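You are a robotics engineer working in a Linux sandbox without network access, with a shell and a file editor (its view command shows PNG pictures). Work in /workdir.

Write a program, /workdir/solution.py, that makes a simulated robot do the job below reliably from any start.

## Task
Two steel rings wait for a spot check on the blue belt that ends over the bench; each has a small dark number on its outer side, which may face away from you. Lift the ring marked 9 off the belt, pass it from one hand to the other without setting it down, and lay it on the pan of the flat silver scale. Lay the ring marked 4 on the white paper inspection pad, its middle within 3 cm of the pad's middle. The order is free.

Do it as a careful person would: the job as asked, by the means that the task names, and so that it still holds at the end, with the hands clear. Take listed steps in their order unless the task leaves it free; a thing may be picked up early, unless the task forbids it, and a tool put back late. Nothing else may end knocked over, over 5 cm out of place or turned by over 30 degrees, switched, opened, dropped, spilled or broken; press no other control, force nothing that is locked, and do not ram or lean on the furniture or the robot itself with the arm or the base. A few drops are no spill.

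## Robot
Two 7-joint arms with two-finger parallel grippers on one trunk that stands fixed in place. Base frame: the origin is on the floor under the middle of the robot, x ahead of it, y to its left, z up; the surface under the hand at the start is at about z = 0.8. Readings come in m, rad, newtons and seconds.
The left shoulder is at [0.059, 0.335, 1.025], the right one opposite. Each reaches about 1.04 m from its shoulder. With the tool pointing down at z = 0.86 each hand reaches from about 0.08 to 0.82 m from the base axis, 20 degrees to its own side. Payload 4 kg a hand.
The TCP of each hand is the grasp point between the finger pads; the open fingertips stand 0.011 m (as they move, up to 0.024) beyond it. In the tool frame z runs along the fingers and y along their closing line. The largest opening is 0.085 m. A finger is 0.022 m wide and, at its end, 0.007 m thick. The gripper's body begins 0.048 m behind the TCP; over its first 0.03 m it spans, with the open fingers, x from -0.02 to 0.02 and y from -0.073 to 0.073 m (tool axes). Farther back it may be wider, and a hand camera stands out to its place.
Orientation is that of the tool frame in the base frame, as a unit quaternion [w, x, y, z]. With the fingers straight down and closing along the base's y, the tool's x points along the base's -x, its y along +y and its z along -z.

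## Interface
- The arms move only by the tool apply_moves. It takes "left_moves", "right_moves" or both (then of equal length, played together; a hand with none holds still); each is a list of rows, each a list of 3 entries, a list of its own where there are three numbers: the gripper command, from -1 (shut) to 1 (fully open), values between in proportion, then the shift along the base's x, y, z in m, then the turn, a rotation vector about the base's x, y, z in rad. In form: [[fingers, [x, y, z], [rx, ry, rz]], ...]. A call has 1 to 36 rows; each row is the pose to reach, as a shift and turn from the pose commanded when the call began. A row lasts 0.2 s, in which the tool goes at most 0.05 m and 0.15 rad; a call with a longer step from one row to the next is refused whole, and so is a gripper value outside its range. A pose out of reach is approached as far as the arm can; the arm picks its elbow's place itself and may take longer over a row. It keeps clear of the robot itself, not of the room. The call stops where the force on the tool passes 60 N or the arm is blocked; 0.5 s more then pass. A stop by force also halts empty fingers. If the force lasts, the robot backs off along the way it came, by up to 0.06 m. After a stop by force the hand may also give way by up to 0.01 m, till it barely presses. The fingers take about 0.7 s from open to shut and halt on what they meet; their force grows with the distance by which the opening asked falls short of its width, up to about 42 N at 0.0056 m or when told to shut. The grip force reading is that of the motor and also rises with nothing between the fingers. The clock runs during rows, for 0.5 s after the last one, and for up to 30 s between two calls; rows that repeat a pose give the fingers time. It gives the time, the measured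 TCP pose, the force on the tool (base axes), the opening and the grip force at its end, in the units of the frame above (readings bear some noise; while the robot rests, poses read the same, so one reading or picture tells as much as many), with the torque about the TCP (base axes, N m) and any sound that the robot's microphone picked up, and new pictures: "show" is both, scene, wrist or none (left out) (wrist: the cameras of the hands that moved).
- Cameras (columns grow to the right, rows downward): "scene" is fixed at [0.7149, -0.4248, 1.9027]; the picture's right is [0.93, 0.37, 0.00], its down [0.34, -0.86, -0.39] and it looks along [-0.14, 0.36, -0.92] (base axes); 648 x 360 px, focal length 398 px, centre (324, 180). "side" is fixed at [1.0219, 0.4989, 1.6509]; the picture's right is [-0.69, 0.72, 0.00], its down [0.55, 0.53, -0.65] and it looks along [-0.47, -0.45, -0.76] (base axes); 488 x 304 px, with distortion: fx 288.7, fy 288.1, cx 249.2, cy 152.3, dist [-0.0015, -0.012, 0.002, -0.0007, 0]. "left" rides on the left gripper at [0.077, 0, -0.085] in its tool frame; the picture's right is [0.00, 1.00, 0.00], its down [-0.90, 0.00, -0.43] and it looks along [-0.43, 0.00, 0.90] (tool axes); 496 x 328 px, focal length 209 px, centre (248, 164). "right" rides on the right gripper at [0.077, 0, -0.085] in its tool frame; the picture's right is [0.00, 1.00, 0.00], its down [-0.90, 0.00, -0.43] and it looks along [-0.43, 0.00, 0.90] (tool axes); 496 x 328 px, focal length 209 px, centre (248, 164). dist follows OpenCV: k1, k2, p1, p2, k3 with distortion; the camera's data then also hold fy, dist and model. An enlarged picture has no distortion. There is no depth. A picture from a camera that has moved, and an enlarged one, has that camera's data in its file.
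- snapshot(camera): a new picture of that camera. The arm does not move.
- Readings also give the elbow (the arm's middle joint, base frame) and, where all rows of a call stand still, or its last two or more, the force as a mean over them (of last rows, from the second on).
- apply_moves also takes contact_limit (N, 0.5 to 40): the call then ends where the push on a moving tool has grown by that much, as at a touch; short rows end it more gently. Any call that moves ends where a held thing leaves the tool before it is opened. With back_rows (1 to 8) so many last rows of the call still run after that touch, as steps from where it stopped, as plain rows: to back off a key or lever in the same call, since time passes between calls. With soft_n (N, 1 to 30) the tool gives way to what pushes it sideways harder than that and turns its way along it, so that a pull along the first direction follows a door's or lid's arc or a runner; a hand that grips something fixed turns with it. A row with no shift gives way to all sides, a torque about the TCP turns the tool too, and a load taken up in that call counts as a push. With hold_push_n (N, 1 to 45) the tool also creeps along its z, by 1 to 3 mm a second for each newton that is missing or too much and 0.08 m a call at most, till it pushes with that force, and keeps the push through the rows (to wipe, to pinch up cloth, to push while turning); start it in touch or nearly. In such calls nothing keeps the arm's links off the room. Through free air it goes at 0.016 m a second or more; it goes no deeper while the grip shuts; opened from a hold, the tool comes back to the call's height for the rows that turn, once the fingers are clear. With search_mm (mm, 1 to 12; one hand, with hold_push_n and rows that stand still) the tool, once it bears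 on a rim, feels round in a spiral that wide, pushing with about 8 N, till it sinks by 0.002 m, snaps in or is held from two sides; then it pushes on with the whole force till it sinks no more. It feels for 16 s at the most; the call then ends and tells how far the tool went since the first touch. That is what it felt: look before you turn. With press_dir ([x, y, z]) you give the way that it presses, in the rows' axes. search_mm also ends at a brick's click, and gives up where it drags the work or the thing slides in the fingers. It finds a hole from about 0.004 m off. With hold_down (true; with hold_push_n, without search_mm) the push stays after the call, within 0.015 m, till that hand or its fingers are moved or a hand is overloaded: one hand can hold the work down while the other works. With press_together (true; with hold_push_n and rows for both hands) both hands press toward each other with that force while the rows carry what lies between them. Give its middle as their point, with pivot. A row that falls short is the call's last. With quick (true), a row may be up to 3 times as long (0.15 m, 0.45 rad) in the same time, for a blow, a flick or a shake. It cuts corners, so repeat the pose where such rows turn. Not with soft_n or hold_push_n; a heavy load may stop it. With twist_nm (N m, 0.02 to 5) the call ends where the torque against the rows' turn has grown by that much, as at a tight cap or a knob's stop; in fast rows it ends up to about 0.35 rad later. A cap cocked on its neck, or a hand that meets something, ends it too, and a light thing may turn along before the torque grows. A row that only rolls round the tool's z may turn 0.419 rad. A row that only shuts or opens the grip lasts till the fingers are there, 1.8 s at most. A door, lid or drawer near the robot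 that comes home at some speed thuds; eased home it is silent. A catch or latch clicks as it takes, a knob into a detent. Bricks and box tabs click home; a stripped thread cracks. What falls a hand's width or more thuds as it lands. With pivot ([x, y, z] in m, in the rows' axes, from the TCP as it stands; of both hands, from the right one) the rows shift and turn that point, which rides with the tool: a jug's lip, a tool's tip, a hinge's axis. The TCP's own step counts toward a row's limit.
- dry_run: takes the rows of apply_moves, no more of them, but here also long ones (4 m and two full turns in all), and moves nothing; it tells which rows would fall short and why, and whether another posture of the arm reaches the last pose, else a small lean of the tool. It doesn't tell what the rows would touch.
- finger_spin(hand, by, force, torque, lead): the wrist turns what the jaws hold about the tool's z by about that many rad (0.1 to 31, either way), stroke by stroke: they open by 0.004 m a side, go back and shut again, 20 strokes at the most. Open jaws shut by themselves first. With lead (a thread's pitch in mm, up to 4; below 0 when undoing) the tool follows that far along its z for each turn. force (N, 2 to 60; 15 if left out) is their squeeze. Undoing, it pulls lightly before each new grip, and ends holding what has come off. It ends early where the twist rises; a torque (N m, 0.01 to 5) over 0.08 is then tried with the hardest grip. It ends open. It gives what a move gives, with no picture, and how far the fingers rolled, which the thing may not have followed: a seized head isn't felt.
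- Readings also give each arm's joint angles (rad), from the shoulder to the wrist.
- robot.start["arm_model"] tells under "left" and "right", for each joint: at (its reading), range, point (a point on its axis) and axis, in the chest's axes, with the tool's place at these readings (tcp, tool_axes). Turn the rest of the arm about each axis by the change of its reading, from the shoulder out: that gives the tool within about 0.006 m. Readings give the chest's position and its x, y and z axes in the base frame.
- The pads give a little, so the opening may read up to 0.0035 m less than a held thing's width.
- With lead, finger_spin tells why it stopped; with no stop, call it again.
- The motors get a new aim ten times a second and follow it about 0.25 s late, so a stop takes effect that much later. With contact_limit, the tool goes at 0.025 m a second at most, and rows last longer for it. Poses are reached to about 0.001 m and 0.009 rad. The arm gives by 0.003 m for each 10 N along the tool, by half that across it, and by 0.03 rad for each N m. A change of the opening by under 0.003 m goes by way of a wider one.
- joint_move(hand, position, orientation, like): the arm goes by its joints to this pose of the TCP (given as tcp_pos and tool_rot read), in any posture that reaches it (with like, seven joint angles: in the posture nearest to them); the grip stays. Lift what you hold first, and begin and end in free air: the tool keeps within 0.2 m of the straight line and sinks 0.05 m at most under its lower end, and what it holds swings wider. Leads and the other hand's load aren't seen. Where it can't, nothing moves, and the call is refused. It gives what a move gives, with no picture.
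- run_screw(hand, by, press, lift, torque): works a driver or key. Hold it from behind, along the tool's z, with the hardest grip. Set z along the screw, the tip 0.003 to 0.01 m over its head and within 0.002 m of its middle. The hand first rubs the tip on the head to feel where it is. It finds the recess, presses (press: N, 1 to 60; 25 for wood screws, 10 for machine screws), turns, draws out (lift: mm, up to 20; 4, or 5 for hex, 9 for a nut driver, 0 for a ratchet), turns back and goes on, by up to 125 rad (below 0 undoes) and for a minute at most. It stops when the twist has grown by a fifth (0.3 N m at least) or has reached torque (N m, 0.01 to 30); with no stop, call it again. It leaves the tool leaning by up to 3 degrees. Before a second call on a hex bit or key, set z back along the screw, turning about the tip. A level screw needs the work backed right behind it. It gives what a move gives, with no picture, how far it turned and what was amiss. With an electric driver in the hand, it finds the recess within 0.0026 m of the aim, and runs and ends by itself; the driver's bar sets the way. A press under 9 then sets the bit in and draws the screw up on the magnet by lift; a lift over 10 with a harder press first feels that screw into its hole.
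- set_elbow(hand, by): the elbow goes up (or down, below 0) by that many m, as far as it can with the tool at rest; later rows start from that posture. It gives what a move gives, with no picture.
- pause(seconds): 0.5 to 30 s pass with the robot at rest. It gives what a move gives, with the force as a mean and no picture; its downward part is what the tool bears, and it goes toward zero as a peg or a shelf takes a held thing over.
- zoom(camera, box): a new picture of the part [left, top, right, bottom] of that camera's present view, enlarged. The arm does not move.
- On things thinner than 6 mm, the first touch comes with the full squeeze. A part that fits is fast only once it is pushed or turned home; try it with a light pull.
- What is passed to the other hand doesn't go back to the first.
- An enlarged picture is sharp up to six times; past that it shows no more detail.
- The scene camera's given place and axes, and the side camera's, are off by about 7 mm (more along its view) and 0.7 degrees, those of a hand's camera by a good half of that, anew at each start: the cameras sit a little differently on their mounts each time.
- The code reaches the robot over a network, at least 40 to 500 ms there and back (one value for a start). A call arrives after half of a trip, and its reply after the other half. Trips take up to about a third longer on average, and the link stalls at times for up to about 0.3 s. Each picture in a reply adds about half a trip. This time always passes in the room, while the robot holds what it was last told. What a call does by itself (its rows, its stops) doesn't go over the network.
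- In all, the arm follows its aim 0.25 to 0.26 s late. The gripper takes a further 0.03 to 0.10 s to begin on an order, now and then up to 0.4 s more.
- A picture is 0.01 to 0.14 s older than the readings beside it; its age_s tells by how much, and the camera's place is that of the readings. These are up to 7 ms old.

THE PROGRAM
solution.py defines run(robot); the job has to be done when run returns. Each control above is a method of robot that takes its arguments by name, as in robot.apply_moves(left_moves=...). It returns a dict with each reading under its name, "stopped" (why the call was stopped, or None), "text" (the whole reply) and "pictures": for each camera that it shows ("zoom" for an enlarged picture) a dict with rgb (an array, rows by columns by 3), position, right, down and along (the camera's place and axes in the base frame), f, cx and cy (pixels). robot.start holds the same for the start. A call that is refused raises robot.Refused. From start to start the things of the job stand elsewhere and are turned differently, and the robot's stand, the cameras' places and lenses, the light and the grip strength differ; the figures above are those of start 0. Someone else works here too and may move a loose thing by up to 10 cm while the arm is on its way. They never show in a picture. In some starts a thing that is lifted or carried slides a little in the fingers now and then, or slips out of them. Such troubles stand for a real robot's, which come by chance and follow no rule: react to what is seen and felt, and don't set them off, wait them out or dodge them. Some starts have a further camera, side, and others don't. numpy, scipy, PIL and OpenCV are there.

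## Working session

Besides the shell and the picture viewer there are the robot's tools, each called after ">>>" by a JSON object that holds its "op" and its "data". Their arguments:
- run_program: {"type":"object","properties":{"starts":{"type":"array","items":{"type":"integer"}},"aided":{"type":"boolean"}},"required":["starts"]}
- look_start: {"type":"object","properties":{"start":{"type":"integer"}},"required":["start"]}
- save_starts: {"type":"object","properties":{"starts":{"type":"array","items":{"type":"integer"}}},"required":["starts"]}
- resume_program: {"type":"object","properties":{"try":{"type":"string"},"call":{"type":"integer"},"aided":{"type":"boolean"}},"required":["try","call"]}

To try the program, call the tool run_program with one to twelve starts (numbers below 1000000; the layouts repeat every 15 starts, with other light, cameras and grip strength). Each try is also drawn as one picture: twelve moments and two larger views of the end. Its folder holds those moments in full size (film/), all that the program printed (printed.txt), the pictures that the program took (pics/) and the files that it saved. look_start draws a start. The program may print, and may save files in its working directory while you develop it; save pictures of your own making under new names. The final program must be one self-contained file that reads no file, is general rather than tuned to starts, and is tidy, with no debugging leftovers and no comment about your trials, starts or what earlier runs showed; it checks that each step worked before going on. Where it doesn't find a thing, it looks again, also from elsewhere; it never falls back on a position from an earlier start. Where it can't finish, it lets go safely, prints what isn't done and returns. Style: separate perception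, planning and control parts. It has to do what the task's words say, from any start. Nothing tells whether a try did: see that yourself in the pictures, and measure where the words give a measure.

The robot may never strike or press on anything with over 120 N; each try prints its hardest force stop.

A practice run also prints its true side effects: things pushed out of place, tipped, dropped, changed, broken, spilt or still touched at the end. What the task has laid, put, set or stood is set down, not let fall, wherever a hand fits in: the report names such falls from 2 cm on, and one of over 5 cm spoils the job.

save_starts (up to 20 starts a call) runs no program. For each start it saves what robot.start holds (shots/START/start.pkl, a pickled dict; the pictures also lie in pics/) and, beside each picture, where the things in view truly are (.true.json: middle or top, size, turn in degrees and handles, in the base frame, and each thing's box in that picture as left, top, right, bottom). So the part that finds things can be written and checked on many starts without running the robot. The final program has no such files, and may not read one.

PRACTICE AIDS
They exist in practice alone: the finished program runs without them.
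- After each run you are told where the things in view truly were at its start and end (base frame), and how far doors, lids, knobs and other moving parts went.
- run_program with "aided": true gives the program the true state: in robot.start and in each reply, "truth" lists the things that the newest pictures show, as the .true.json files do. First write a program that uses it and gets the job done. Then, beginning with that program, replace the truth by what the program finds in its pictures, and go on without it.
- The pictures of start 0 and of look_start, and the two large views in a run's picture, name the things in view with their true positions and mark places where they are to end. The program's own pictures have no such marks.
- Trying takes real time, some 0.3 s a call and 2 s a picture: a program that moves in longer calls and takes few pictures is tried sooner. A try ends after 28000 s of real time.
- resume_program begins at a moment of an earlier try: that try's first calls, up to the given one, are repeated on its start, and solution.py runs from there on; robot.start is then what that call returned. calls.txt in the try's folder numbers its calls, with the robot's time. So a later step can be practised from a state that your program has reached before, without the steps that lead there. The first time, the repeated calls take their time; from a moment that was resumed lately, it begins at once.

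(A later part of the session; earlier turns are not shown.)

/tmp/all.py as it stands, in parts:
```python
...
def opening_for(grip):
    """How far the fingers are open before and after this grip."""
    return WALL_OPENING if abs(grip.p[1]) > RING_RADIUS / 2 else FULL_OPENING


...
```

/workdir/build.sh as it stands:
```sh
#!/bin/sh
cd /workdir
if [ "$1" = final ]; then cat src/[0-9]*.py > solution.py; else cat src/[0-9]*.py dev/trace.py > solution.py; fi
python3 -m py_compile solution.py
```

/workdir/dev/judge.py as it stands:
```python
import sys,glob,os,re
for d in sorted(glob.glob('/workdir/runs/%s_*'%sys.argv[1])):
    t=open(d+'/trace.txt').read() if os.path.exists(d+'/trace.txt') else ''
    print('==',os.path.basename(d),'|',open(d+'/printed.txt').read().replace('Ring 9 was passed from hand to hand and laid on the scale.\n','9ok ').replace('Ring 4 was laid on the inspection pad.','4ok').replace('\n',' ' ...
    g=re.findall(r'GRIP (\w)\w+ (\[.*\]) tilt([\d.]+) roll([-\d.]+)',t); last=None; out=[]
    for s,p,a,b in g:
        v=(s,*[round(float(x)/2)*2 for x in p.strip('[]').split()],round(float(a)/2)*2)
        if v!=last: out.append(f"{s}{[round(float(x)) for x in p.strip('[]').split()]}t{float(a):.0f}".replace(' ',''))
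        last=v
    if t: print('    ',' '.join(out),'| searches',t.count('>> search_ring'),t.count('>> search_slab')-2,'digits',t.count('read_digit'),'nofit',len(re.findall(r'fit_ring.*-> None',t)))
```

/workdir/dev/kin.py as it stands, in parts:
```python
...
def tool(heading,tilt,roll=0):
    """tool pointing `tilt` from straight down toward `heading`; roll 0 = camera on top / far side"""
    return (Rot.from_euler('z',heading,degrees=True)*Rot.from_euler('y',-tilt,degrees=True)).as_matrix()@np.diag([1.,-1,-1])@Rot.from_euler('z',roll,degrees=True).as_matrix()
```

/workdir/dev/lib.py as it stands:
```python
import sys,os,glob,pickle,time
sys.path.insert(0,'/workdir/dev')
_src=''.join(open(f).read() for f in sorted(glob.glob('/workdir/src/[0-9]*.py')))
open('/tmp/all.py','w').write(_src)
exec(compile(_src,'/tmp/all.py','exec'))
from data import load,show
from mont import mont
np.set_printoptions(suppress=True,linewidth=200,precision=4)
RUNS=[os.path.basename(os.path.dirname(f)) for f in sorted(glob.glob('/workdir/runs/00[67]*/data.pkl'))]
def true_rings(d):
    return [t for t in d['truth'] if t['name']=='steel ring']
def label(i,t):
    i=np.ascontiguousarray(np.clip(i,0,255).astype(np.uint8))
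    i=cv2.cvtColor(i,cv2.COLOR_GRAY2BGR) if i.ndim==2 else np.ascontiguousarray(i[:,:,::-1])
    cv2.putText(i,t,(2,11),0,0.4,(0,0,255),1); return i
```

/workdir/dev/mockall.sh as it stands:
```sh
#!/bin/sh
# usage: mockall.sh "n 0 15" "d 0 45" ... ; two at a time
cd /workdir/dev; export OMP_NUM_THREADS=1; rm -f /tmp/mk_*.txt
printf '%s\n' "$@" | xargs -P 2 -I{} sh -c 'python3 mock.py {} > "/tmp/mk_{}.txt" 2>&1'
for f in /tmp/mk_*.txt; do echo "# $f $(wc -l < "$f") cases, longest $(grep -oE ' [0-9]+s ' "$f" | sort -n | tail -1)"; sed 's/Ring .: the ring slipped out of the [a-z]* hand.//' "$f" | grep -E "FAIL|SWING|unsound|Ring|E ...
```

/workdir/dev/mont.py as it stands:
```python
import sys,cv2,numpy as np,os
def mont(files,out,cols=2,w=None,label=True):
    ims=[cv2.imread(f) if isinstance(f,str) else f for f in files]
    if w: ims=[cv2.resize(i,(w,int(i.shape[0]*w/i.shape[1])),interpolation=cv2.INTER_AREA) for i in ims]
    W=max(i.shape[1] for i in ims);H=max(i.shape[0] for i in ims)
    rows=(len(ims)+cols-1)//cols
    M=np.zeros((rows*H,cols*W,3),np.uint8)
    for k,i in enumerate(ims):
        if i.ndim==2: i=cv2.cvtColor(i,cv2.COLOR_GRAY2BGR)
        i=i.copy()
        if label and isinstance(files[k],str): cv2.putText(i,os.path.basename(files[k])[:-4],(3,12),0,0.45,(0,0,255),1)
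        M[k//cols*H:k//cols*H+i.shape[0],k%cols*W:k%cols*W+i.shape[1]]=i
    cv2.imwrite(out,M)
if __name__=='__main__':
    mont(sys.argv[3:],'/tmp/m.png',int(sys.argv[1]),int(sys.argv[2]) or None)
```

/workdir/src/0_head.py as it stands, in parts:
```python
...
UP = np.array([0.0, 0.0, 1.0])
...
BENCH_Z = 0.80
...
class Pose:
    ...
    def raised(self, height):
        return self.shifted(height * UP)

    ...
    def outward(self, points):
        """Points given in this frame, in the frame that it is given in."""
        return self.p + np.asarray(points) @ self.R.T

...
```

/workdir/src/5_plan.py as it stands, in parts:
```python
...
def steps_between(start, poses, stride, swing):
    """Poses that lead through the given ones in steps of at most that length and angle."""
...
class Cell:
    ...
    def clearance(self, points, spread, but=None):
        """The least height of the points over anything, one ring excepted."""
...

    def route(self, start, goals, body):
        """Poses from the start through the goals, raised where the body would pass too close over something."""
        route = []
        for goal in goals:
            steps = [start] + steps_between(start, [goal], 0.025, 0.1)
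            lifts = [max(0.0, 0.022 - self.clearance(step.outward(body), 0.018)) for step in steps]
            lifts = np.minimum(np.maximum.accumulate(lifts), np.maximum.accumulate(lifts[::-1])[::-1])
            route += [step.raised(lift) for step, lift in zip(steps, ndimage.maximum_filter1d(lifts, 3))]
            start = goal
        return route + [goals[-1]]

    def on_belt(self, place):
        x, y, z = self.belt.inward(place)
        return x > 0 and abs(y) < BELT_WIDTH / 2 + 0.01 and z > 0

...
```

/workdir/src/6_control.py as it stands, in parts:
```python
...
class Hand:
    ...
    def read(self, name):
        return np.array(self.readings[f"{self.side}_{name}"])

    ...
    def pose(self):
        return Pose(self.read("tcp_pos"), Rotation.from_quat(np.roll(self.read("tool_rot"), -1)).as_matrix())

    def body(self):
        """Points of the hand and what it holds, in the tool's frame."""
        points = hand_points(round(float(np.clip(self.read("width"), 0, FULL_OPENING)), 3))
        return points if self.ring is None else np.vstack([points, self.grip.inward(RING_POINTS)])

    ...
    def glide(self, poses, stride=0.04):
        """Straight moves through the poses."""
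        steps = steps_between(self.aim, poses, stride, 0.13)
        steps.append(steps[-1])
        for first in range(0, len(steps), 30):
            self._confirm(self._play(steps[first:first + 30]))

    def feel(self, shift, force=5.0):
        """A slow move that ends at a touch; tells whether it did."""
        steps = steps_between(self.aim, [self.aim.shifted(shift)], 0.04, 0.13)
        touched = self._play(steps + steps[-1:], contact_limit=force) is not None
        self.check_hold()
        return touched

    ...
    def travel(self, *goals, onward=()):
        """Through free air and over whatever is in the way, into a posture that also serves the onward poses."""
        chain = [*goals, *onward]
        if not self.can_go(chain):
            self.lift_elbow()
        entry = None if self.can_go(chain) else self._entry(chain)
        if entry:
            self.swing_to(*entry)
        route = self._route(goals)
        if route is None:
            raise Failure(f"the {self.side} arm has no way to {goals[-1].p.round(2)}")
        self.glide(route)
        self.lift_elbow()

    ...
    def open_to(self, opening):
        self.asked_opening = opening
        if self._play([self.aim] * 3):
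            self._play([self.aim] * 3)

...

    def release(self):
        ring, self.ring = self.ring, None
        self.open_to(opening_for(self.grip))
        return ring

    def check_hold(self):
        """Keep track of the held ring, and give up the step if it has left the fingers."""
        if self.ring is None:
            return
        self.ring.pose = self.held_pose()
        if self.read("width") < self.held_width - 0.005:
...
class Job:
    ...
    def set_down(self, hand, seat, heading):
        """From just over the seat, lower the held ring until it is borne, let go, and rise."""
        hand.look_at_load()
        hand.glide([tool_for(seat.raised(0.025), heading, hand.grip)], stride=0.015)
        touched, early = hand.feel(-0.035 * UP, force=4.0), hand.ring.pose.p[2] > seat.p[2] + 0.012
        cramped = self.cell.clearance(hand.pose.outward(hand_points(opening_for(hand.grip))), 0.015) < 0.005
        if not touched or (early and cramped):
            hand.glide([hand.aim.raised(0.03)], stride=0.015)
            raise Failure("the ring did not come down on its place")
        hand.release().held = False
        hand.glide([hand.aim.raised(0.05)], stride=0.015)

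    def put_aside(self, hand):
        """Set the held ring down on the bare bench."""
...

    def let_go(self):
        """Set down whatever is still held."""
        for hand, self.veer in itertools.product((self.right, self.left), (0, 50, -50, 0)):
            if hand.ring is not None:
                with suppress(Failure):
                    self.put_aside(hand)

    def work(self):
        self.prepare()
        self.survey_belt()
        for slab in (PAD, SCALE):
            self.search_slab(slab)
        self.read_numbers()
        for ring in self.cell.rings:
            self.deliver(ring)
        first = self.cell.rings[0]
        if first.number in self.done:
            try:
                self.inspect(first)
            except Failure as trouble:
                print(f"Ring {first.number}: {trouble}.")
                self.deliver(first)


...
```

```bash
cd /workdir; python3 - <<'E'
p='src/5_plan.py'; s=open(p).read()
a=s.index("    def route(self, start, goals, body):"); b=s.index("    def on_belt")
s=s[:a]+'''    def lift_needed(self, tool, body):
        """By how much a body at this pose has to rise to pass safely over what is under it."""
        return max(0.0, 0.022 - self.clearance(tool.outward(body), 0.018))

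    def route(self, start, goals, body):
        """Poses from the start through the goals, arching over whatever stands between them."""
        route = []
        for goal in goals:
            steps = [start] + steps_between(start, [goal], 0.025, 0.1)
            lifts = [self.lift_needed(step, body) for step in steps]
            lifts = np.minimum(np.maximum.accumulate(lifts), np.maximum.accumulate(lifts[::-1])[::-1])
            route += [step.raised(lift) for step, lift in zip(steps, ndimage.maximum_filter1d(lifts, 3))] + [goal]
            start = goal
        return route

'''+s[b:]
open(p,'w').write(s)
p='src/6_control.py'; s=open(p).read()
s=s.replace('''        chain = [*goals, *onward]
''','''        goals = [via.raised(self.cell.lift_needed(via, self.body())) for via in goals[:-1]] + [goals[-1]]
        chain = [*goals, *onward]
''')
open(p,'w').write(s)
E
dev/mockall.sh "n 0 15" "o 0 15" "d 0 45" "md 100 145"
```

```text
# /tmp/mk_d 0 45.txt 45 cases, longest  10s 
0 0 OK  carried 2.16 rows 418 edge 0.09 zmax 0.94 apart 0.11 10s ['drop left [-0.07 -0.02 -0.07]', 'wall pick']  
14 14 OK  carried 1.90 rows 396 edge 0.13 zmax 0.94 apart 0.10 9s ['drop left [-0.08 -0.06 -0.07]', 'wall pick']  
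5 20 OK  carried 2.39 rows 416 edge 0.12 zmax 0.93 apart 0.09 8s ['drop left [-0.08 -0.   -0.07]', 'wall pick']  
# /tmp/mk_md 100 145.txt 45 cases, longest  13s 
4 109 OK  carried 2.05 rows 417 edge 0.11 zmax 0.94 apart 0.11 8s ['drop left [0.04 0.   0.01]', 'wall pick']  
7 112 OK  carried 1.92 rows 384 edge 0.17 zmax 0.94 apart 0.06 13s ['drop left [-0.1  -0.31 -0.06]', 'wall pick']  
7 142 OK  carried 2.05 rows 401 edge 0.15 zmax 0.94 apart 0.10 6s ['drop left [0.04 0.01 0.01]', 'wall pick']  
# /tmp/mk_n 0 15.txt 15 cases, longest  6s 
# /tmp/mk_o 0 15.txt 15 cases, longest  8s 
7 7 OK  carried 2.42 rows 341 edge 0.15 zmax 1.23 apart 0.25 5s ['SWING WITH RING'] 
11 11 OK  carried 1.89 rows 344 edge 0.12 zmax 0.94 apart 0.27 7s ['wall pick'] 
14 14 OK  carried 1.84 rows 345 edge 0.13 zmax 0.94 apart 0.30 6s ['wall pick'] 
```

```bash
cd /workdir; python3 - <<'E'
p='src/6_control.py'; s=open(p).read()
a=s.index("    def let_go(self):"); b=s.index("    def work(self):")
s=s[:a]+'''    def let_go(self):
        """Set down whatever is still held: on a free place, or else on what is straight below."""
        for hand in (self.right, self.left):
            for self.veer in (0, 50, -50):
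                if hand.ring is not None:
                    with suppress(Failure):
                        self.put_aside(hand)
            if hand.ring is not None:
                with suppress(Failure):
                    hand.feel((BENCH_Z - hand.ring.pose.p[2]) * UP)
                    hand.leave_ring()

'''+s[b:]
s=s.replace('''        hand.release().held = False
        hand.glide([hand.aim.raised(0.05)], stride=0.015)
''','''        hand.leave_ring()
''')
s=s.replace('''    def release(self):
        ring, self.ring = self.ring, None
        self.open_to(opening_for(self.grip))
        return ring
''','''    def release(self):
        self.ring = None
        self.open_to(opening_for(self.grip))

    def leave_ring(self):
        """Let go of a ring that has been set down, and rise from it."""
        self.ring.held = False
        self.release()
        self.glide([self.aim.raised(0.05)], stride=0.015)
''')
open(p,'w').write(s)
E
./build.sh; dev/mockall.sh "n 0 3" "d 0 3"
```

```text
# /tmp/mk_d 0 3.txt 3 cases, longest  10s 
0 0 OK  carried 2.16 rows 424 edge 0.09 zmax 0.94 apart 0.11 10s ['drop left [-0.07 -0.02 -0.07]', 'wall pick']  
# /tmp/mk_n 0 3.txt 3 cases, longest  5s 
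```

>>> {"op": "run_program", "data": {"starts": [23,24,27,39]}}

```text
start 23: the program ran to its end; ended at 193 s after 117 calls; force stops 0; side effects: none; picture: runs/013_start23/film.png
truly, at the start (base frame, m): steel ring middle [0.872, 0.298, 0.893], turned 113.0 degrees; bench scale pan top [0.458, -0.32, 0.818], turned -90.0 degrees; steel ring middle [0.721, 0.265, 0.893], turned 2.0 degrees; inspection pad middle [0.426, 0.101, 0.804], turned 85.0 degrees; bench scale middle [0.44, -0.32, 0.809], turned -90.0 degrees; height gauge lever middle [0.698, -0.193, 0.938], turned to -0.0 degrees (shut 0.0, open 60.0); bench scale tare button middle [0.354, -0.375, 0.819], slid to -0.0 (shut 0.0, open 0.002)
truly, at the end (base frame, m): steel ring middle [0.458, -0.321, 0.831], turned 43.0 degrees; bench scale pan top [0.458, -0.32, 0.818], turned -90.0 degrees; steel ring middle [0.425, 0.102, 0.822], turned -78.0 degrees; inspection pad middle [0.426, 0.101, 0.804], turned 85.0 degrees; bench scale tare button middle [0.354, -0.375, 0.819], slid to -0.0 (shut 0.0, open 0.002); bench scale middle [0.44, -0.32, 0.809], turned -90.0 degrees; height gauge lever middle [0.698, -0.193, 0.938], turned to -0.0 degrees (shut 0.0, open 60.0); rubber stamp middle [0.72, -0.295, 0.839], turned -90.0 degrees
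truly, parts that move: height gauge lever turns from 0 (shut) to 60 (open) degrees: -0 at the start, -0 to -0 on the way, -0 at the end; bench scale tare button slides from 0 (shut) to 2 (open) mm: -0 at the start, -0 to -0 on the way, -0 at the end; height gauge zero button slides from 0 (shut) to 4 (open) mm: -0 at the start, -0 to -0 on the way, -0 at the end; ramp roller turns from 0 (shut) to 360 (open) degrees: 0 at the start, 0 to 0 on the way, 0 at the end; ramp roller turns from 0 (shut) to 360 (open) degrees: 0 at the start, 0 to 0 on the way, 0 at the end; ramp roller turns from 0 (shut) to 360 (open) degrees: 0 at the start, 0 to 0 on the way, 0 at the end; ramp roller turns from 0 (shut) to 360 (open) degrees: 0 at the start, 0 to 0 on the way, 0 at the end; ramp roller turns from 0 (shut) to 360 (open) degrees: 0 at the start, 0 to 0 on the way, 0 at the end
Ring 9: the ring slipped out of the right hand.
Ring 9 was passed from hand to hand and laid on the scale.
Ring 4 was laid on the inspection pad.

start 24: the program ran to its end; ended at 254 s after 127 calls; force stops 0; side effects: none; picture: runs/013_start24/film.png
truly, at the start (base frame, m): steel ring middle [1.018, 0.356, 0.893], turned -127.0 degrees; bench scale pan top [0.408, -0.27, 0.818], turned -90.0 degrees; steel ring middle [0.846, 0.338, 0.893], turned -99.0 degrees; inspection pad middle [0.366, -0.018, 0.804], turned 34.0 degrees; height gauge lever middle [0.648, -0.143, 0.938], turned to -0.0 degrees (shut 0.0, open 60.0); bench scale middle [0.39, -0.27, 0.809], turned -90.0 degrees; bench scale tare button middle [0.304, -0.325, 0.819], slid to -0.0 (shut 0.0, open 0.002); gauge platen middle [0.65, -0.1, 0.838], slid to -0.0 (shut 0.0, open 0.055); height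 gauge middle [0.67, -0.1, 0.905], turned -90.0 degrees
truly, at the end (base frame, m): steel ring middle [0.408, -0.271, 0.831], turned 173.0 degrees; bench scale pan top [0.408, -0.27, 0.818], turned -90.0 degrees; steel ring middle [0.366, -0.02, 0.822], turned -180.0 degrees; inspection pad middle [0.366, -0.018, 0.804], turned 34.0 degrees; bench scale tare button middle [0.304, -0.325, 0.819], slid to -0.0 (shut 0.0, open 0.002); bench scale middle [0.39, -0.27, 0.809], turned -90.0 degrees; height gauge lever middle [0.648, -0.143, 0.938], turned to -0.0 degrees (shut 0.0, open 60.0); air valve middle [0.592, -0.6, 0.86], turned to 0.0 degrees (shut 0.0, open 90.0); rubber stamp middle [0.67, -0.245, 0.839], turned -90.0 degrees; nail brush middle [0.7, -0.36, 0.817], turned -88.0 degrees; sponge middle [0.675, -0.485, 0.816]; belt speed dial middle [0.775, -0.415, 0.87], turned to 60.0 degrees (shut 0.0, open 120.0); reset button middle [0.775, -0.355, 0.864], slid to -0.0 (shut 0.0, open 0.004)
truly, parts that move: height gauge lever turns from 0 (shut) to 60 (open) degrees: -0 at the start, -0 to -0 on the way, -0 at the end; bench scale tare button slides from 0 (shut) to 2 (open) mm: -0 at the start, -0 to -0 on the way, -0 at the end; gauge platen slides from 0 (shut) to 55 (open) mm: -0 at the start, -0 to -0 on the way, -0 at the end; air valve turns from 0 (shut) to 90 (open) degrees: 0 at the start, 0 to 0 on the way, 0 at the end; belt speed dial turns from 0 (shut) to 120 (open) degrees: 60 at the start, 60 to 60 on the way, 60 at the end; reset button slides from 0 (shut) to 4 (open) mm: -0 at the start, -0 to -0 on the way, -0 at the end; ramp roller turns from 0 (shut) to 360 (open) degrees: 0 at the start, 0 to 0 on the way, 0 at the end; ramp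 roller turns from 0 (shut) to 360 (open) degrees: 0 at the start, 0 to 0 on the way, 0 at the end
Ring 9: the ring slipped out of the left hand.
Ring 9: the ring slipped out of the left hand.
Ring 9 was passed from hand to hand and laid on the scale.
Ring 4 was laid on the inspection pad.

start 27: the program ran to its end; ended at 225 s after 119 calls; force stops 0; side effects: none; picture: runs/013_start27/film.png
truly, at the start (base frame, m): steel ring middle [0.985, 0.273, 0.893], turned -158.0 degrees; bench scale pan top [0.408, -0.32, 0.818], turned -90.0 degrees; steel ring middle [0.702, 0.315, 0.893], turned -105.0 degrees; inspection pad middle [0.5, -0.087, 0.804], turned 106.0 degrees; height gauge lever middle [0.648, -0.193, 0.938], turned to -0.0 degrees (shut 0.0, open 60.0); bench scale middle [0.39, -0.32, 0.809], turned -90.0 degrees; gauge platen middle [0.65, -0.15, 0.838], slid to -0.0 (shut 0.0, open 0.055); height gauge middle [0.67, -0.15, 0.905], turned -90.0 degrees; bench scale tare button middle [0.304, -0.375, 0.819], slid to -0.0 (shut 0.0, open 0.002)
truly, at the end (base frame, m): steel ring middle [0.407, -0.32, 0.831], turned 141.0 degrees; bench scale pan top [0.408, -0.32, 0.818], turned -90.0 degrees; steel ring middle [0.499, -0.088, 0.822], turned 115.0 degrees; inspection pad middle [0.5, -0.087, 0.804], turned 106.0 degrees; bench scale middle [0.39, -0.32, 0.809], turned -90.0 degrees; bench scale tare button middle [0.304, -0.375, 0.819], slid to -0.0 (shut 0.0, open 0.002); height gauge lever middle [0.648, -0.193, 0.938], turned to -0.0 degrees (shut 0.0, open 60.0); rubber stamp middle [0.67, -0.295, 0.839], turned -90.0 degrees; nail brush middle [0.7, -0.41, 0.817], turned -88.0 degrees; air valve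 middle [0.592, -0.65, 0.86], turned to 0.0 degrees (shut 0.0, open 90.0); gauge platen middle [0.65, -0.15, 0.838], slid to -0.0 (shut 0.0, open 0.055); height gauge middle [0.67, -0.15, 0.905], turned -90.0 degrees; sponge middle [0.675, -0.535, 0.816]; mastering button middle [0.775, -0.35, 0.864], slid to -0.0 (shut 0.0, open 0.004)
truly, parts that move: height gauge lever turns from 0 (shut) to 60 (open) degrees: -0 at the start, -0 to -0 on the way, -0 at the end; gauge platen slides from 0 (shut) to 55 (open) mm: -0 at the start, -0 to -0 on the way, -0 at the end; bench scale tare button slides from 0 (shut) to 2 (open) mm: -0 at the start, -0 to -0 on the way, -0 at the end; air valve turns from 0 (shut) to 90 (open) degrees: 0 at the start, 0 to 0 on the way, 0 at the end; ramp roller turns from 0 (shut) to 360 (open) degrees: 0 at the start, 0 to 0 on the way, 0 at the end; ramp roller turns from 0 (shut) to 360 (open) degrees: 0 at the start, 0 to 0 on the way, 0 at the end; ramp roller turns from 0 (shut) to 360 (open) degrees: 0 at the start, 0 to 0 on the way, 0 at the end; ramp roller turns from 0 (shut) to 360 (open) degrees: 0 at the start, 0 to 0 on the way, 0 at the end
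Ring 4: the ring slipped out of the left hand.
Ring 9: the ring slipped out of the left hand.
Ring 9 was passed from hand to hand and laid on the scale.
Ring 4 was laid on the inspection pad.

start 39: the program ran to its end; ended at 188 s after 99 calls; force stops 0; side effects: none; picture: runs/013_start39/film.png
truly, at the start (base frame, m): steel ring middle [1.018, 0.356, 0.893], turned -127.0 degrees; bench scale pan top [0.408, -0.27, 0.818], turned -90.0 degrees; steel ring middle [0.846, 0.338, 0.893], turned -99.0 degrees; inspection pad middle [0.366, -0.018, 0.804], turned 34.0 degrees; height gauge lever middle [0.648, -0.143, 0.938], turned to -0.0 degrees (shut 0.0, open 60.0); gauge platen middle [0.65, -0.1, 0.838], slid to -0.0 (shut 0.0, open 0.055); height gauge middle [0.67, -0.1, 0.905], turned -90.0 degrees; bench scale middle [0.39, -0.27, 0.809], turned -90.0 degrees; height gauge zero button middle [0.735, -0.055, 0.839], slid to -0.0 (shut 0.0, open 0.004); rubber stamp middle [0.67, -0.245, 0.839], turned -90.0 degrees; bench scale tare button middle [0.304, -0.325, 0.819], slid to -0.0 (shut 0.0, open 0.002); gauge start button middle [0.775, -0.245, 0.864], slid to -0.0 (shut 0.0, open 0.004)
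truly, at the end (base frame, m): steel ring middle [0.409, -0.276, 0.831], turned 174.0 degrees; bench scale pan top [0.408, -0.27, 0.818], turned -90.0 degrees; steel ring middle [0.365, -0.019, 0.822], turned -179.0 degrees; inspection pad middle [0.366, -0.018, 0.804], turned 34.0 degrees; bench scale tare button middle [0.304, -0.325, 0.819], slid to -0.0 (shut 0.0, open 0.002); bench scale middle [0.39, -0.27, 0.809], turned -90.0 degrees; height gauge lever middle [0.648, -0.143, 0.938], turned to -0.0 degrees (shut 0.0, open 60.0); air valve middle [0.592, -0.6, 0.86], turned to 0.0 degrees (shut 0.0, open 90.0); rubber stamp middle [0.67, -0.245, 0.839], turned -90.0 degrees; nail brush middle [0.7, -0.36, 0.817], turned -88.0 degrees; sponge middle [0.675, -0.485, 0.816]
truly, parts that move: height gauge lever turns from 0 (shut) to 60 (open) degrees: -0 at the start, -0 to -0 on the way, -0 at the end; gauge platen slides from 0 (shut) to 55 (open) mm: -0 at the start, -0 to -0 on the way, -0 at the end; height gauge zero button slides from 0 (shut) to 4 (open) mm: -0 at the start, -0 to -0 on the way, -0 at the end; bench scale tare button slides from 0 (shut) to 2 (open) mm: -0 at the start, -0 to -0 on the way, -0 at the end; gauge start button slides from 0 (shut) to 4 (open) mm: -0 at the start, -0 to -0 on the way, -0 at the end; air valve turns from 0 (shut) to 90 (open) degrees: 0 at the start, 0 to 0 on the way, 0 at the end; belt speed dial turns from 0 (shut) to 120 (open) degrees: 60 at the start, 60 to 60 on the way, 60 at the end; reset button slides from 0 (shut) to 4 (open) mm: -0 at the start, -0 to -0 on the way, -0 at the end
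Ring 9 was passed from hand to hand and laid on the scale.
Ring 4 was laid on the inspection pad.
```

```bash
cd /workdir; python3 dev/judge.py 013; grep -v "^    [a-z_]* .*-> " runs/013_start24/trace.txt | cut -c1-210 | sed -n 30,125p
```

```text
== 013_start23 | Ring 9: the ring slipped out of the right hand. 9ok 4ok 
     l[-1,0,7]t25 l[-1,0,6]t23 l[-3,0,12]t53 l[-3,0,12]t53 l[-3,0,12]t53 l[-3,0,12]t53 r[-6,-33,18]t30 r[-3,0,7]t25 | searches 1 0 digits 6 nofit 0
== 013_start24 | Ring 9: the ring slipped out of the left hand. Ring 9: the ring slipped out of the left hand. 9ok 4ok 
     l[-2,0,7]t24 l[-4,0,7]t53 l[-4,0,7]t52 r[-6,-33,20]t25 r[-6,-33,22]t20 r[-5,-33,22]t16 | searches 3 0 digits 6 nofit 1
== 013_start27 | Ring 4: the ring slipped out of the left hand. Ring 9: the ring slipped out of the left hand. 9ok 4ok 
     l[-2,0,10]t25 l[-12,0,12]t58 l[-2,0,13]t53 l[-4,0,7]t53 r[-5,-33,17]t27 r[-6,-32,13]t29 r[-6,-32,12]t29 | searches 2 0 digits 6 nofit 0
== 013_start39 | 9ok 4ok 
     l[-3,0,7]t25 l[-4,0,7]t53 r[-5,-32,17]t24 r[-6,-32,20]t24 | searches 0 0 digits 6 nofit 0
  L t74.2 rows2 feel [ 0.366 -0.018  0.819] h-80 t25 err [-0.2  0.6 -9.5] q [ 0.3  0.6 -0.5  2.1 -0.1  0.2  0.8] el1.38 w0.0798 F [ 0.   0.  -3.5] stopped in row 1 (left hand): the force on the tool changed by 
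  L t76.0 rows3  [ 0.366 -0.019  0.829] h-80 t25 err [ 0.9 -0.7  0.3] q [ 0.3  0.6 -0.5  2.1 -0.1  0.2  0.8] el1.38 w0.0852 F [0.2 0.4 0.2]  
  L t77.9 rows5  [ 0.366 -0.019  0.879] h-80 t25 err [-0.1 -0.4 -0.6] q [ 0.3  0.5 -0.5  2.1 -0.1  0.3  0.8] el1.40 w0.0852 F [ 0.5 -0.5  0.3]  
>> inspect  ring4@P[ 0.367 -0.021  0.822]lean0.3h-0
  L t79.4 rows3  [ 0.366 -0.019  0.879] h-80 t25 err [ 0.  -0.4 -0.3] q [ 0.3  0.5 -0.5  2.1 -0.1  0.3  0.8] el1.40 w0.0852 F [0.5 0.3 0.1]  
  L t82.3 rows8  [0.358 0.022 0.97 ] h-80 t30 err [-0.1  0.1 -0.1] q [-0.2  0.3 -0.8  2.1 -0.4  0.5  1.1] el1.43 w0.0852 F [0.1 0.  0.5]  
>> pick  left ring9@P[1.02  0.355 0.895]lean0.3h-0
  L t85.4 rows3  [0.358 0.022 0.97 ] h-80 t30 err [-0.2  0.2 -0. ] q [-0.2  0.3 -0.8  2.1 -0.4  0.5  1.1] el1.43 w0.0852 F [-0.3 -0.4  0.2]  
  L t93.2 rows30  [0.993 0.344 0.947] h-3 t53 err [ 0.5 -0.1 -0.2] q [ 0.   1.1  0.2  0.7 -0.5  0.5  0.4] el1.20 w0.0852 F [ 0.   1.3 -0.7]  
  L t94.8 rows3  [1.015 0.355 0.934] h0 t53 err [ 0.6 -0.7  0. ] q [ 0.   1.2  0.3  0.5 -0.5  0.5  0.2] el1.17 w0.0852 F [ 1.1 -0.4  0.2]  
  L t96.8 rows2  [1.015 0.356 0.931] h-0 t54 err [ 0.3 -0.9 -0.7] q [ 0.   1.2  0.3  0.5 -0.5  0.5  0.3] el1.17 w0.0852 F [ 0.5 -0.7  0.1]  
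  L t98.1 rows2  [1.015 0.355 0.931] h-0 t54 err [ 0.3 -0.5  0.1] q [ 0.   1.2  0.3  0.5 -0.5  0.5  0.3] el1.17 w0.0852 F [-0.4  0.1  0.5]  
  L t99.5 rows2  [1.015 0.355 0.931] h-0 t54 err [ 0.3 -0.3 -0.7] q [ 0.   1.2  0.3  0.5 -0.5  0.5  0.3] el1.16 w0.0852 F [-0.6  0.1  0. ]  
  L t100.9 rows2  [1.015 0.356 0.931] h-0 t54 err [ 0.9 -0.4 -0.5] q [ 0.   1.2  0.3  0.5 -0.5  0.5  0.3] el1.16 w0.0852 F [-0.2  0.3  0.2]  
  L t103.4 rows2 feel [1.015 0.355 0.899] h-0 t54 err [ 0.5 -0.2 -0.4] q [ 0.   1.3  0.2  0.6 -0.5  0.4  0.3] el1.15 w0.0852 F [ 0.  -0.1  0.8]  
  L t105.1 rows3  [1.015 0.355 0.899] h-0 t54 err [ 0.4 -0.3 -1.2] q [ 0.   1.3  0.2  0.6 -0.5  0.4  0.3] el1.15 w0.0796 F [ 1.  -0.1  0.4]  
  L t108.5 rows12  [0.943 0.355 0.933] h-0 t54 err [ 0.3  0.1 -0.3] q [-0.   1.   0.1  1.  -0.5  0.2  0.4] el1.26 w0.0796 F [-0.6  0.3 -3.6]  
>> hand_over  ring9@P[0.947 0.355 0.926]lean0.4h0
  L t114.8 rows26  [0.452 0.344 0.938] h-70 t53 err [ 0.2 -1.3 -0.7] q [-1.5  1.1 -1.4  2.   0.3  0.8  1.3] el1.21 w0.0796 F [-0.8 -0.5 -3.9]  
  L t118.0 call0.15536308888509742  [0.452 0.344 0.938] h-70 t53 err [ 0.1 -1.1 -0.8] q [-1.1  0.6 -0.6  2.  -0.7  1.   2.3] el1.36 w0.0796 F [-0.3 -0.4 -3.7]  
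    GRIP left [-3.9  0.3  7.2] tilt53.4 roll0.5
>> carry  left P[0.413 0.14  0.858]lean0.0h0 -80.000
  L t122.9 rows13  [0.413 0.144 0.865] h-80 t53 err [ 0.2 -0.3 -0.3] q [-0.8  0.9 -0.9  2.3 -1.   0.4  2.5] el1.29 w0.0 F [ 0.2  0.5 -0.3] stopped in row 13 (left hand): the held thing left the tool; the comman
>> back_off 
  L t125.3 rows3  [0.412 0.144 0.866] h-80 t53 err [0.  0.  0.1] q [-0.8  0.9 -0.9  2.3 -1.   0.4  2.5] el1.29 w0.0852 F [ 1.1  0.  -0.2]  
  L t127.2 rows5  [0.411 0.152 0.911] h-80 t53 err [-0.6  0.1  0.8] q [-0.8  0.7 -0.8  2.2 -0.9  0.5  2.4] el1.35 w0.0852 F [ 0.5 -0.1  1.1]  
>> pick  left ring9@P[0.413 0.14  0.858]lean0.1h0
  L t128.8 rows3  [0.411 0.152 0.911] h-80 t53 err [-0.4  0.3  0.9] q [-0.8  0.7 -0.8  2.2 -0.9  0.5  2.4] el1.35 w0.0852 F [0.8 0.  0.1]  
>> search_ring  left ring9@P[0.413 0.14  0.858]lean0.1h0
  L t131.5 rows8  [0.404 0.181 0.955] h-80 t30 err [0.2 0.1 0.2] q [-0.5  0.3 -0.6  2.1 -0.5  0.8  1.7] el1.43 w0.0852 F [-0.1  0.5  0.7]  
  L t135.9 rows8  [0.418 0.176 0.852] h-80 t53 err [-0.3  0.5 -0.3] q [-0.9  0.9 -0.8  2.2 -0.9  0.4  2.5] el1.28 w0.0852 F [-0.3  0.7 -0.6]  
  L t137.9 rows2  [0.418 0.177 0.852] h-80 t53 err [-0.8 -0.2 -0.2] q [-0.8  0.9 -0.8  2.2 -0.9  0.4  2.5] el1.29 w0.0852 F [ 0.   0.5 -0.4]  
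  L t139.2 rows2  [0.417 0.176 0.852] h-80 t53 err [-0.2  0.   0.5] q [-0.8  0.9 -0.8  2.2 -0.9  0.4  2.5] el1.29 w0.0852 F [-0.3  0.1  0. ]  
  L t140.7 rows2  [0.418 0.177 0.853] h-80 t53 err [-0.7  0.1 -0.1] q [-0.8  0.9 -0.8  2.2 -0.9  0.4  2.5] el1.29 w0.0852 F [0.3 0.1 0.1]  
  L t142.0 rows2  [0.417 0.177 0.852] h-80 t53 err [-0.3 -0.1 -0.1] q [-0.8  0.9 -0.8  2.2 -0.9  0.4  2.5] el1.29 w0.0852 F [-0.7  0.1  0.1]  
  L t144.3 rows2 feel [0.417 0.177 0.82 ] h-80 t53 err [-0.9  0.1 -0.2] q [-0.9  1.  -0.8  2.2 -0.9  0.3  2.6] el1.25 w0.0852 F [-0.6  0.  -0.4]  
  L t146.1 rows3  [0.417 0.177 0.82 ] h-80 t53 err [-0.8  0.1 -0.2] q [-0.9  1.  -0.8  2.2 -0.9  0.3  2.6] el1.25 w0.0795 F [-0.3  0.3  0.7]  
  L t149.0 rows6  [0.416 0.183 0.855] h-80 t53 err [-0.1  0.  -0.7] q [-0.9  0.9 -0.8  2.2 -0.9  0.4  2.5] el1.29 w0.0 F [-0.2  0.  -0.1] stopped in row 6 (left hand): the held thing left the tool; the commande
>> back_off 
  L t151.4 rows3  [0.416 0.183 0.856] h-80 t53 err [0. 0. 0.] q [-0.9  0.9 -0.8  2.2 -0.9  0.4  2.5] el1.29 w0.0851 F [0.8 0.7 0.6]  
  L t153.3 rows5  [0.415 0.191 0.902] h-80 t53 err [ 0.9  0.5 -0.5] q [-0.9  0.7 -0.8  2.2 -0.8  0.6  2.4] el1.34 w0.0851 F [-0.8  0.  -0.3]  
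>> pick  left ring9@P[0.417 0.179 0.848]lean0.2h0
  L t154.9 rows3  [0.415 0.191 0.902] h-80 t53 err [ 0.9  0.5 -0.4] q [-0.9  0.7 -0.8  2.2 -0.8  0.6  2.4] el1.34 w0.0851 F [ 1.1  0.8 -0.5]  
>> search_ring  left ring9@P[0.417 0.179 0.848]lean0.2h0
  L t157.4 rows7  [0.408 0.22  0.955] h-80 t30 err [ 0.4  0.4 -0.4] q [-0.7  0.3 -0.6  2.1 -0.5  0.8  1.8] el1.43 w0.0851 F [-0.2 -0.6  0.3]  
  L t161.6 rows8  [0.413 0.181 0.853] h-80 t53 err [-0.  -0.2  0.1] q [-0.9  0.9 -0.8  2.2 -0.8  0.4  2.4] el1.28 w0.0851 F [0.6 0.  0.4]  
  L t163.8 rows2  [0.413 0.182 0.852] h-80 t53 err [-0.7  0.1  0. ] q [-0.9  0.9 -0.8  2.2 -0.8  0.4  2.4] el1.28 w0.0851 F [-0.4  0.  -0.3]  
  L t165.1 rows2  [0.412 0.182 0.852] h-80 t53 err [-0.5 -0.2  0.1] q [-0.9  0.9 -0.8  2.2 -0.8  0.4  2.4] el1.28 w0.0851 F [-0.7 -1.3  0.1]  
  L t167.5 rows2 feel [0.412 0.183 0.82 ] h-80 t53 err [-0.5  0.5  0.8] q [-0.9  1.  -0.8  2.2 -0.8  0.3  2.5] el1.24 w0.0851 F [ 0.5 -0.7  0.5]  
  L t169.2 rows3  [0.412 0.183 0.82 ] h-80 t53 err [0.  0.3 0.5] q [-0.9  1.  -0.8  2.2 -0.8  0.3  2.5] el1.25 w0.0796 F [-0.8  1.   0. ]  
  L t171.4 rows6  [0.411 0.189 0.855] h-80 t53 err [-0.5  0.8  0. ] q [-0.9  0.9 -0.8  2.2 -0.8  0.4  2.4] el1.29 w0.0796 F [ 0.2  0.8 -3.9]  
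>> hand_over  ring9@P[0.413 0.184 0.848]lean0.3h-0
>> carry  left P[0.413 0.14  0.858]lean0.0h0 -80.000
  L t173.6 rows5  [0.412 0.144 0.865] h-80 t53 err [ 0.1 -0.5  0.2] q [-0.8  0.9 -0.9  2.3 -0.9  0.3  2.4] el1.28 w0.0796 F [ 0.  -0.5 -4.2]  
    GRIP left [-4.1 -0.1  7.3] tilt52.4 roll0.3
  R t176.6 rows3  [ 0.42 -0.37  1.14] h70 t28 err [-0.3 -0.5  0.2] q [-1.   0.1 -0.6  1.5 -0.4  1.5  1.7] el1.44 w0.0314 F [1.3 1.2 0.2]  
  R t182.3 rows23  [0.403 0.079 0.964] h50 t28 err [ 0.7 -0.4 -0. ] q [ 0.5  0.4 -0.5  1.9  0.4  0.5 -0.4] el1.42 w0.0314 F [-0.7  0.  -0.3]  
    GRIP left [-4.   0.2  7.3] tilt52.6 roll0.2
  R t184.8 rows3  [0.415 0.093 0.929] h50 t28 err [ 0.8 -0.7  0.7] q [ 0.6  0.5 -0.4  1.9  0.5  0.4 -0.5] el1.40 w0.0314 F [-0.2 -1.   0.1]  
    GRIP left [-4.   0.2  7.3] tilt52.6 roll0.2
  R t187.1 rows3  [0.424 0.103 0.904] h50 t28 err [ 0.2 -0.4  0.1] q [ 0.6  0.5 -0.4  1.8  0.6  0.4 -0.5] el1.39 w0.0314 F [ 0.3 -0.3  0.1]  
    GRIP left [-3.9  0.2  7.3] tilt52.5 roll0.5
  R t189.4 rows2  [0.424 0.103 0.904] h50 t28 err [ 0.1 -0.4  0.1] q [ 0.6  0.5 -0.4  1.8  0.6  0.4 -0.5] el1.39 w0.0314 F [ 0.9  0.1 -0.5]  
  R t191.8 rows2 feel [0.434 0.115 0.876] h50 t28 err [ 0.7 -0.9 -0.9] q [ 0.7  0.6 -0.3  1.8  0.6  0.3 -0.6] el1.38 w0.0314 F [ 0.3 -0.4 -0.2]  
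  R t193.6 rows3  [0.434 0.115 0.876] h50 t28 err [ 0.3 -0.8 -1. ] q [ 0.7  0.6 -0.3  1.8  0.6  0.3 -0.6] el1.38 w0.014 F [ 0.7 -0.2  0. ]  
  L t195.3 rows3  [0.412 0.144 0.865] h-80 t53 err [ 0.  -0.5  0.1] q [-0.8  0.9 -0.9  2.3 -0.9  0.3  2.4] el1.28 w0.0855 F [0.7 0.3 0.9]  
  L t197.4 rows6  [0.404 0.187 0.898] h-80 t53 err [-0.1  0.4 -0.6] q [-0.9  0.8 -0.9  2.3 -0.8  0.5  2.3] el1.33 w0.0855 F [ 0.1 -0.4  0. ]  
  L t199.1 rows4  [0.396 0.234 0.975] h-80 t53 err [-0.5 -0.  -0.8] q [-1.1  0.5 -0.9  2.1 -0.7  0.9  2.2] el1.39 w0.0855 F [ 0.8 -0.2  0. ]  
    GRIP right [ -6.3 -32.6  19.9] tilt25.1 roll-0.0
>> lay  right scale
  L t205.0 rows18  [0.64 0.3  1.24] h0 t36 err [0.  0.4 0.3] q [-0.2  0.2 -0.4  1.2  0.2  1.1 -0.2] el1.43 w0.0855 F [-0.2 -0.5  0.6]  
>> carry  right P[ 0.446 -0.382  0.891]lean0.0h0 70
  R t211.7 rows27  [ 0.475 -0.399  0.911] h70 t25 err [ 0.8 -0.2 -0.3] q [-1.2  0.9 -1.3  1.8  0.5  0.9  1. ] el1.30 w0.0136 F [ 0.2  0.1 -3.9]  
  R t214.5 call0.09489685133091696  [ 0.475 -0.399  0.911] h70 t25 err [ 0.7 -0.2 -0.2] q [-0.9  0.5 -0.6  1.8 -0.2  0.9  1.7] el1.38 w0.0136 F [ 0.  -0.7 -2.9]  
    GRIP right [ -5.7 -33.   21.8] tilt19.5 roll-0.3
>> carry  right P[ 0.408 -0.271  0.863]lean0.0h0 70
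  R t219.6 rows8  [ 0.438 -0.287  0.885] h70 t19 err [ 1.1 -1.  -0.4] q [-0.6  0.4 -0.6  2.1 -0.2  0.6  1.4] el1.41 w0.0136 F [ 0.3  0.2 -3.8]  
>> set_down  right P[ 0.408 -0.271  0.831]lean0.0h0 70
    GRIP right [ -4.9 -33.3  21.5] tilt15.7 roll-1.5
  R t222.8 rows2  [ 0.438 -0.287  0.877] h70 t16 err [ 0.1 -0.6 -0.6] q [-0.5  0.4 -0.5  2.  -0.1  0.6  1.3] el1.41 w0.0136 F [ 0.4  0.4 -3.7]  
  R t225.0 rows2 feel [ 0.438 -0.287  0.842] h70 t16 err [  0.1  -0.4 -13.2] q [-0.5  0.5 -0.5  2.1 -0.1  0.6  1.3] el1.40 w0.0133 F [-0.3  0.2 -3. ] stopped in row 1 (right hand): the force on the tool changed
  R t226.7 rows3  [ 0.438 -0.286  0.856] h70 t16 err [ 0.8 -0.7 -0.1] q [-0.5  0.5 -0.5  2.1 -0.1  0.6  1.3] el1.40 w0.0318 F [ 0.4 -0.2 -0.1]  
  R t228.6 rows5  [ 0.438 -0.286  0.906] h70 t16 err [ 0.5 -0.3  0.1] q [-0.5  0.4 -0.5  2.  -0.1  0.7  1.3] el1.42 w0.0318 F [-0.7  0.3  0.1]  
>> inspect  ring9@P[ 0.408 -0.271  0.834]lean0.1h-0
  R t230.5 rows3  [ 0.438 -0.286  0.906] h70 t16 err [ 0.3 -0.2 -0.1] q [-0.5  0.4 -0.5  2.  -0.1  0.7  1.3] el1.42 w0.0853 F [0.4 0.2 0.3]  
  R t233.0 rows7  [ 0.393 -0.312  0.989] h70 t30 err [-0.4 -0.8  1.3] q [-1.   0.2 -0.7  2.1 -0.5  1.   1.9] el1.44 w0.0853 F [0.3 0.1 0.3]  
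>> inspect  ring4@P[ 0.367 -0.021  0.822]lean0.2h0
  R t237.8 rows10  [ 0.42 -0.37  1.14] h70 t28 err [ 0.  -0.6  0.9] q [-1.   0.1 -0.6  1.6 -0.4  1.5  1.7] el1.44 w0.0853 F [-0.2  0.4 -0.1]  
  L t239.4 rows3  [0.64 0.3  1.24] h0 t36 err [0.4 0.4 0.1] q [-0.2  0.2 -0.4  1.2  0.2  1.1 -0.2] el1.43 w0.0855 F [-1.3  0.7  0. ]  
  L t246.0 rows26  [0.393 0.013 0.971] h230 t30 err [ 1.  -0.5 -0.2] q [-0.1  0.6 -0.8  1.6 -0.1  1.1  1.7] el1.36 w0.0855 F [-0.6 -0.4 -0.3]  
  L t253.9 rows26  [0.64 0.3  1.24] h-0 t36 err [ 0.3  0.3 -0.6] q [-0.2  0.2 -0.3  1.2  0.2  1.1 -0.2] el1.44 w0.0855 F [ 0.5  0.3 -0.2]  
```

View /workdir/runs/013_start24/film.png

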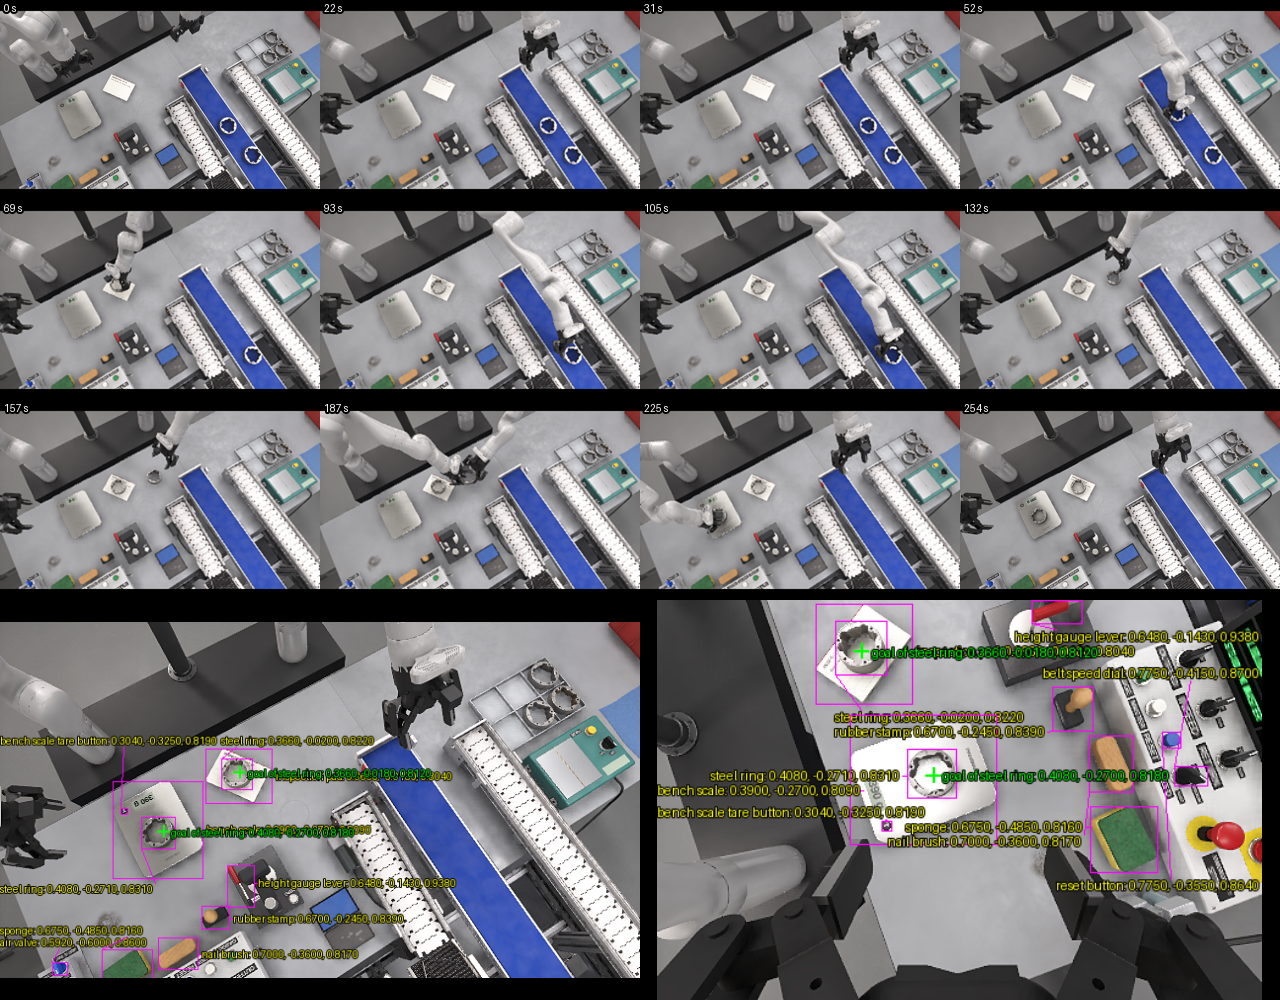

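```bash
cd /workdir; cat dev/runpics.py; ls runs/013_start24/pics | tail -22; tail -32 runs/013_start24/calls.txt | cut -c1-150; grep -E "fit_held_ring" runs/013_start24/trace.txt | cut -c1-200
```

```text
from lib import *
import json,re
def pic(run,name):
    j=json.load(open(f'/workdir/runs/{run}/pics/{name}.json')); j['rgb']=cv2.imread(f'/workdir/runs/{run}/pics/{name}.png')[:,:,::-1]; return View.of(j)
def held(run):
    n=int(run.split('start')[1]); st=pickle.load(open(f'/workdir/shots/{n}/start.pkl','rb'))
    L=open(f'/workdir/runs/{run}/trace.txt').read().split('\n')
    offs=[np.array([float(x) for x in re.search(r'\[\[(.*?)\]',l).group(1).split()]) for l in L if 'camera_offset' in l]
    Z=[os.path.basename(f)[:-4] for f in sorted(glob.glob(f'/workdir/runs/{run}/pics/*zoom.png'))]
    idx=[i for i,l in enumerate(L) if 'fit_ring' in l or 'camera_offset' in l][2:]
    if len(idx)!=len(Z): print('mismatch',run,len(idx),len(Z)); return
    M={}
    for side in ('left','right'):
        tool=Pose(np.array(st[side+'_tcp_pos']),Rotation.from_quat(np.roll(st[side+'_tool_rot'],-1)).as_matrix()); v=View.of(st['pictures'][side])
        M[side]=(tool.inverse().times(v.pose),camera_offset(v,tool)[0])
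    for i,z in zip(idx,Z):
        if 'GRIP' in L[i+1]:
            side=L[i+1].split()[1]; v=pic(run,z); tool=v.pose.times(M[side][0].inverse()); v=replace(v,pose=Pose(v.pose.outward(M[side][1]),v.pose.R))
            g=np.array([float(x) for x in re.search(r'P\[(.*?)\]',L[i]).group(1).split()])
            yield z,side,v,tool,g,L[i+1].split(None,2)[2],'None' in L[i]
119_zoom.json
119_zoom.png
122_zoom.json
122_zoom.png
130_zoom.json
130_zoom.png
135_right.json
135_right.png
136_zoom.json
136_zoom.png
138_right.json
138_right.png
139_zoom.json
139_zoom.png
147_right.json
147_right.png
148_zoom.json
148_zoom.png
153_left.json
153_left.png
154_zoom.json
154_zoom.png
96 185.2 s zoom
97 187.1 s apply_moves
98 187.6 s zoom
99 189.4 s apply_moves
100 191.8 s apply_moves
101 193.6 s apply_moves
102 195.3 s apply_moves
103 197.4 s apply_moves
104 199.1 s apply_moves
105 199.6 s zoom
106 205.0 s apply_moves
107 211.7 s apply_moves
108 214.5 s set_elbow
109 215.0 s snapshot
110 216.1 s zoom
111 219.6 s apply_moves
112 220.0 s snapshot
113 220.7 s zoom
114 222.8 s apply_moves
115 225.0 s apply_moves
116 226.7 s apply_moves
117 228.6 s apply_moves
118 230.5 s apply_moves
119 233.0 s apply_moves
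120 233.5 s snapshot
121 234.6 s zoom
122 237.8 s apply_moves
123 239.4 s apply_moves
124 246.0 s apply_moves
125 246.4 s snapshot
126 247.3 s zoom
127 253.9 s apply_moves
    fit_held_ring  P[0.453 0.341 0.93 ]lean0.0h-70 -> P[0.453 0.34  0.93 ]lean0.9h0 (0.2s)
    fit_held_ring  P[0.351 0.082 0.882]lean0.2h-80 -> P[0.35  0.082 0.882]lean0.6h0 (0.2s)
    fit_held_ring  P[ 0.366 -0.02   0.854]lean0.1h-80 -> P[ 0.366 -0.019  0.854]lean0.2h0 (0.3s)
    fit_held_ring  P[0.453 0.342 0.931]lean0.4h-70 -> P[0.453 0.342 0.931]lean0.2h0 (0.2s)
    fit_held_ring  P[0.413 0.141 0.858]lean0.2h-80 -> P[0.412 0.14  0.857]lean0.5h0 (0.3s)
    fit_held_ring  P[0.412 0.14  0.858]lean0.6h-80 -> P[0.412 0.14  0.858]lean0.4h0 (0.2s)
    fit_held_ring  P[0.412 0.14  0.858]lean0.4h-80 -> P[0.412 0.14  0.858]lean0.4h0 (0.2s)
    fit_held_ring  P[0.412 0.14  0.858]lean0.4h-80 -> P[0.412 0.14  0.858]lean0.7h0 (0.2s)
    fit_held_ring  P[0.412 0.14  0.856]lean0.8h50 -> P[0.413 0.142 0.856]lean2.9h-0 (0.5s)
    fit_held_ring  P[ 0.445 -0.382  0.891]lean0.2h70 -> P[ 0.446 -0.38   0.89 ]lean5.5h-0 (0.5s)
    fit_held_ring  P[ 0.408 -0.27   0.863]lean0.2h70 -> P[ 0.408 -0.269  0.863]lean4.2h-0 (0.5s)
```

```bash
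cd /workdir; python3 dev/mont.py 2 700 runs/013_start24/pics/130_zoom.png runs/013_start24/pics/136_zoom.png runs/013_start24/pics/139_zoom.png runs/013_start27/pics/$(ls runs/013_start27/pics | grep zoom.png | tail -3 | head -1)
```

```text
(no output)
```

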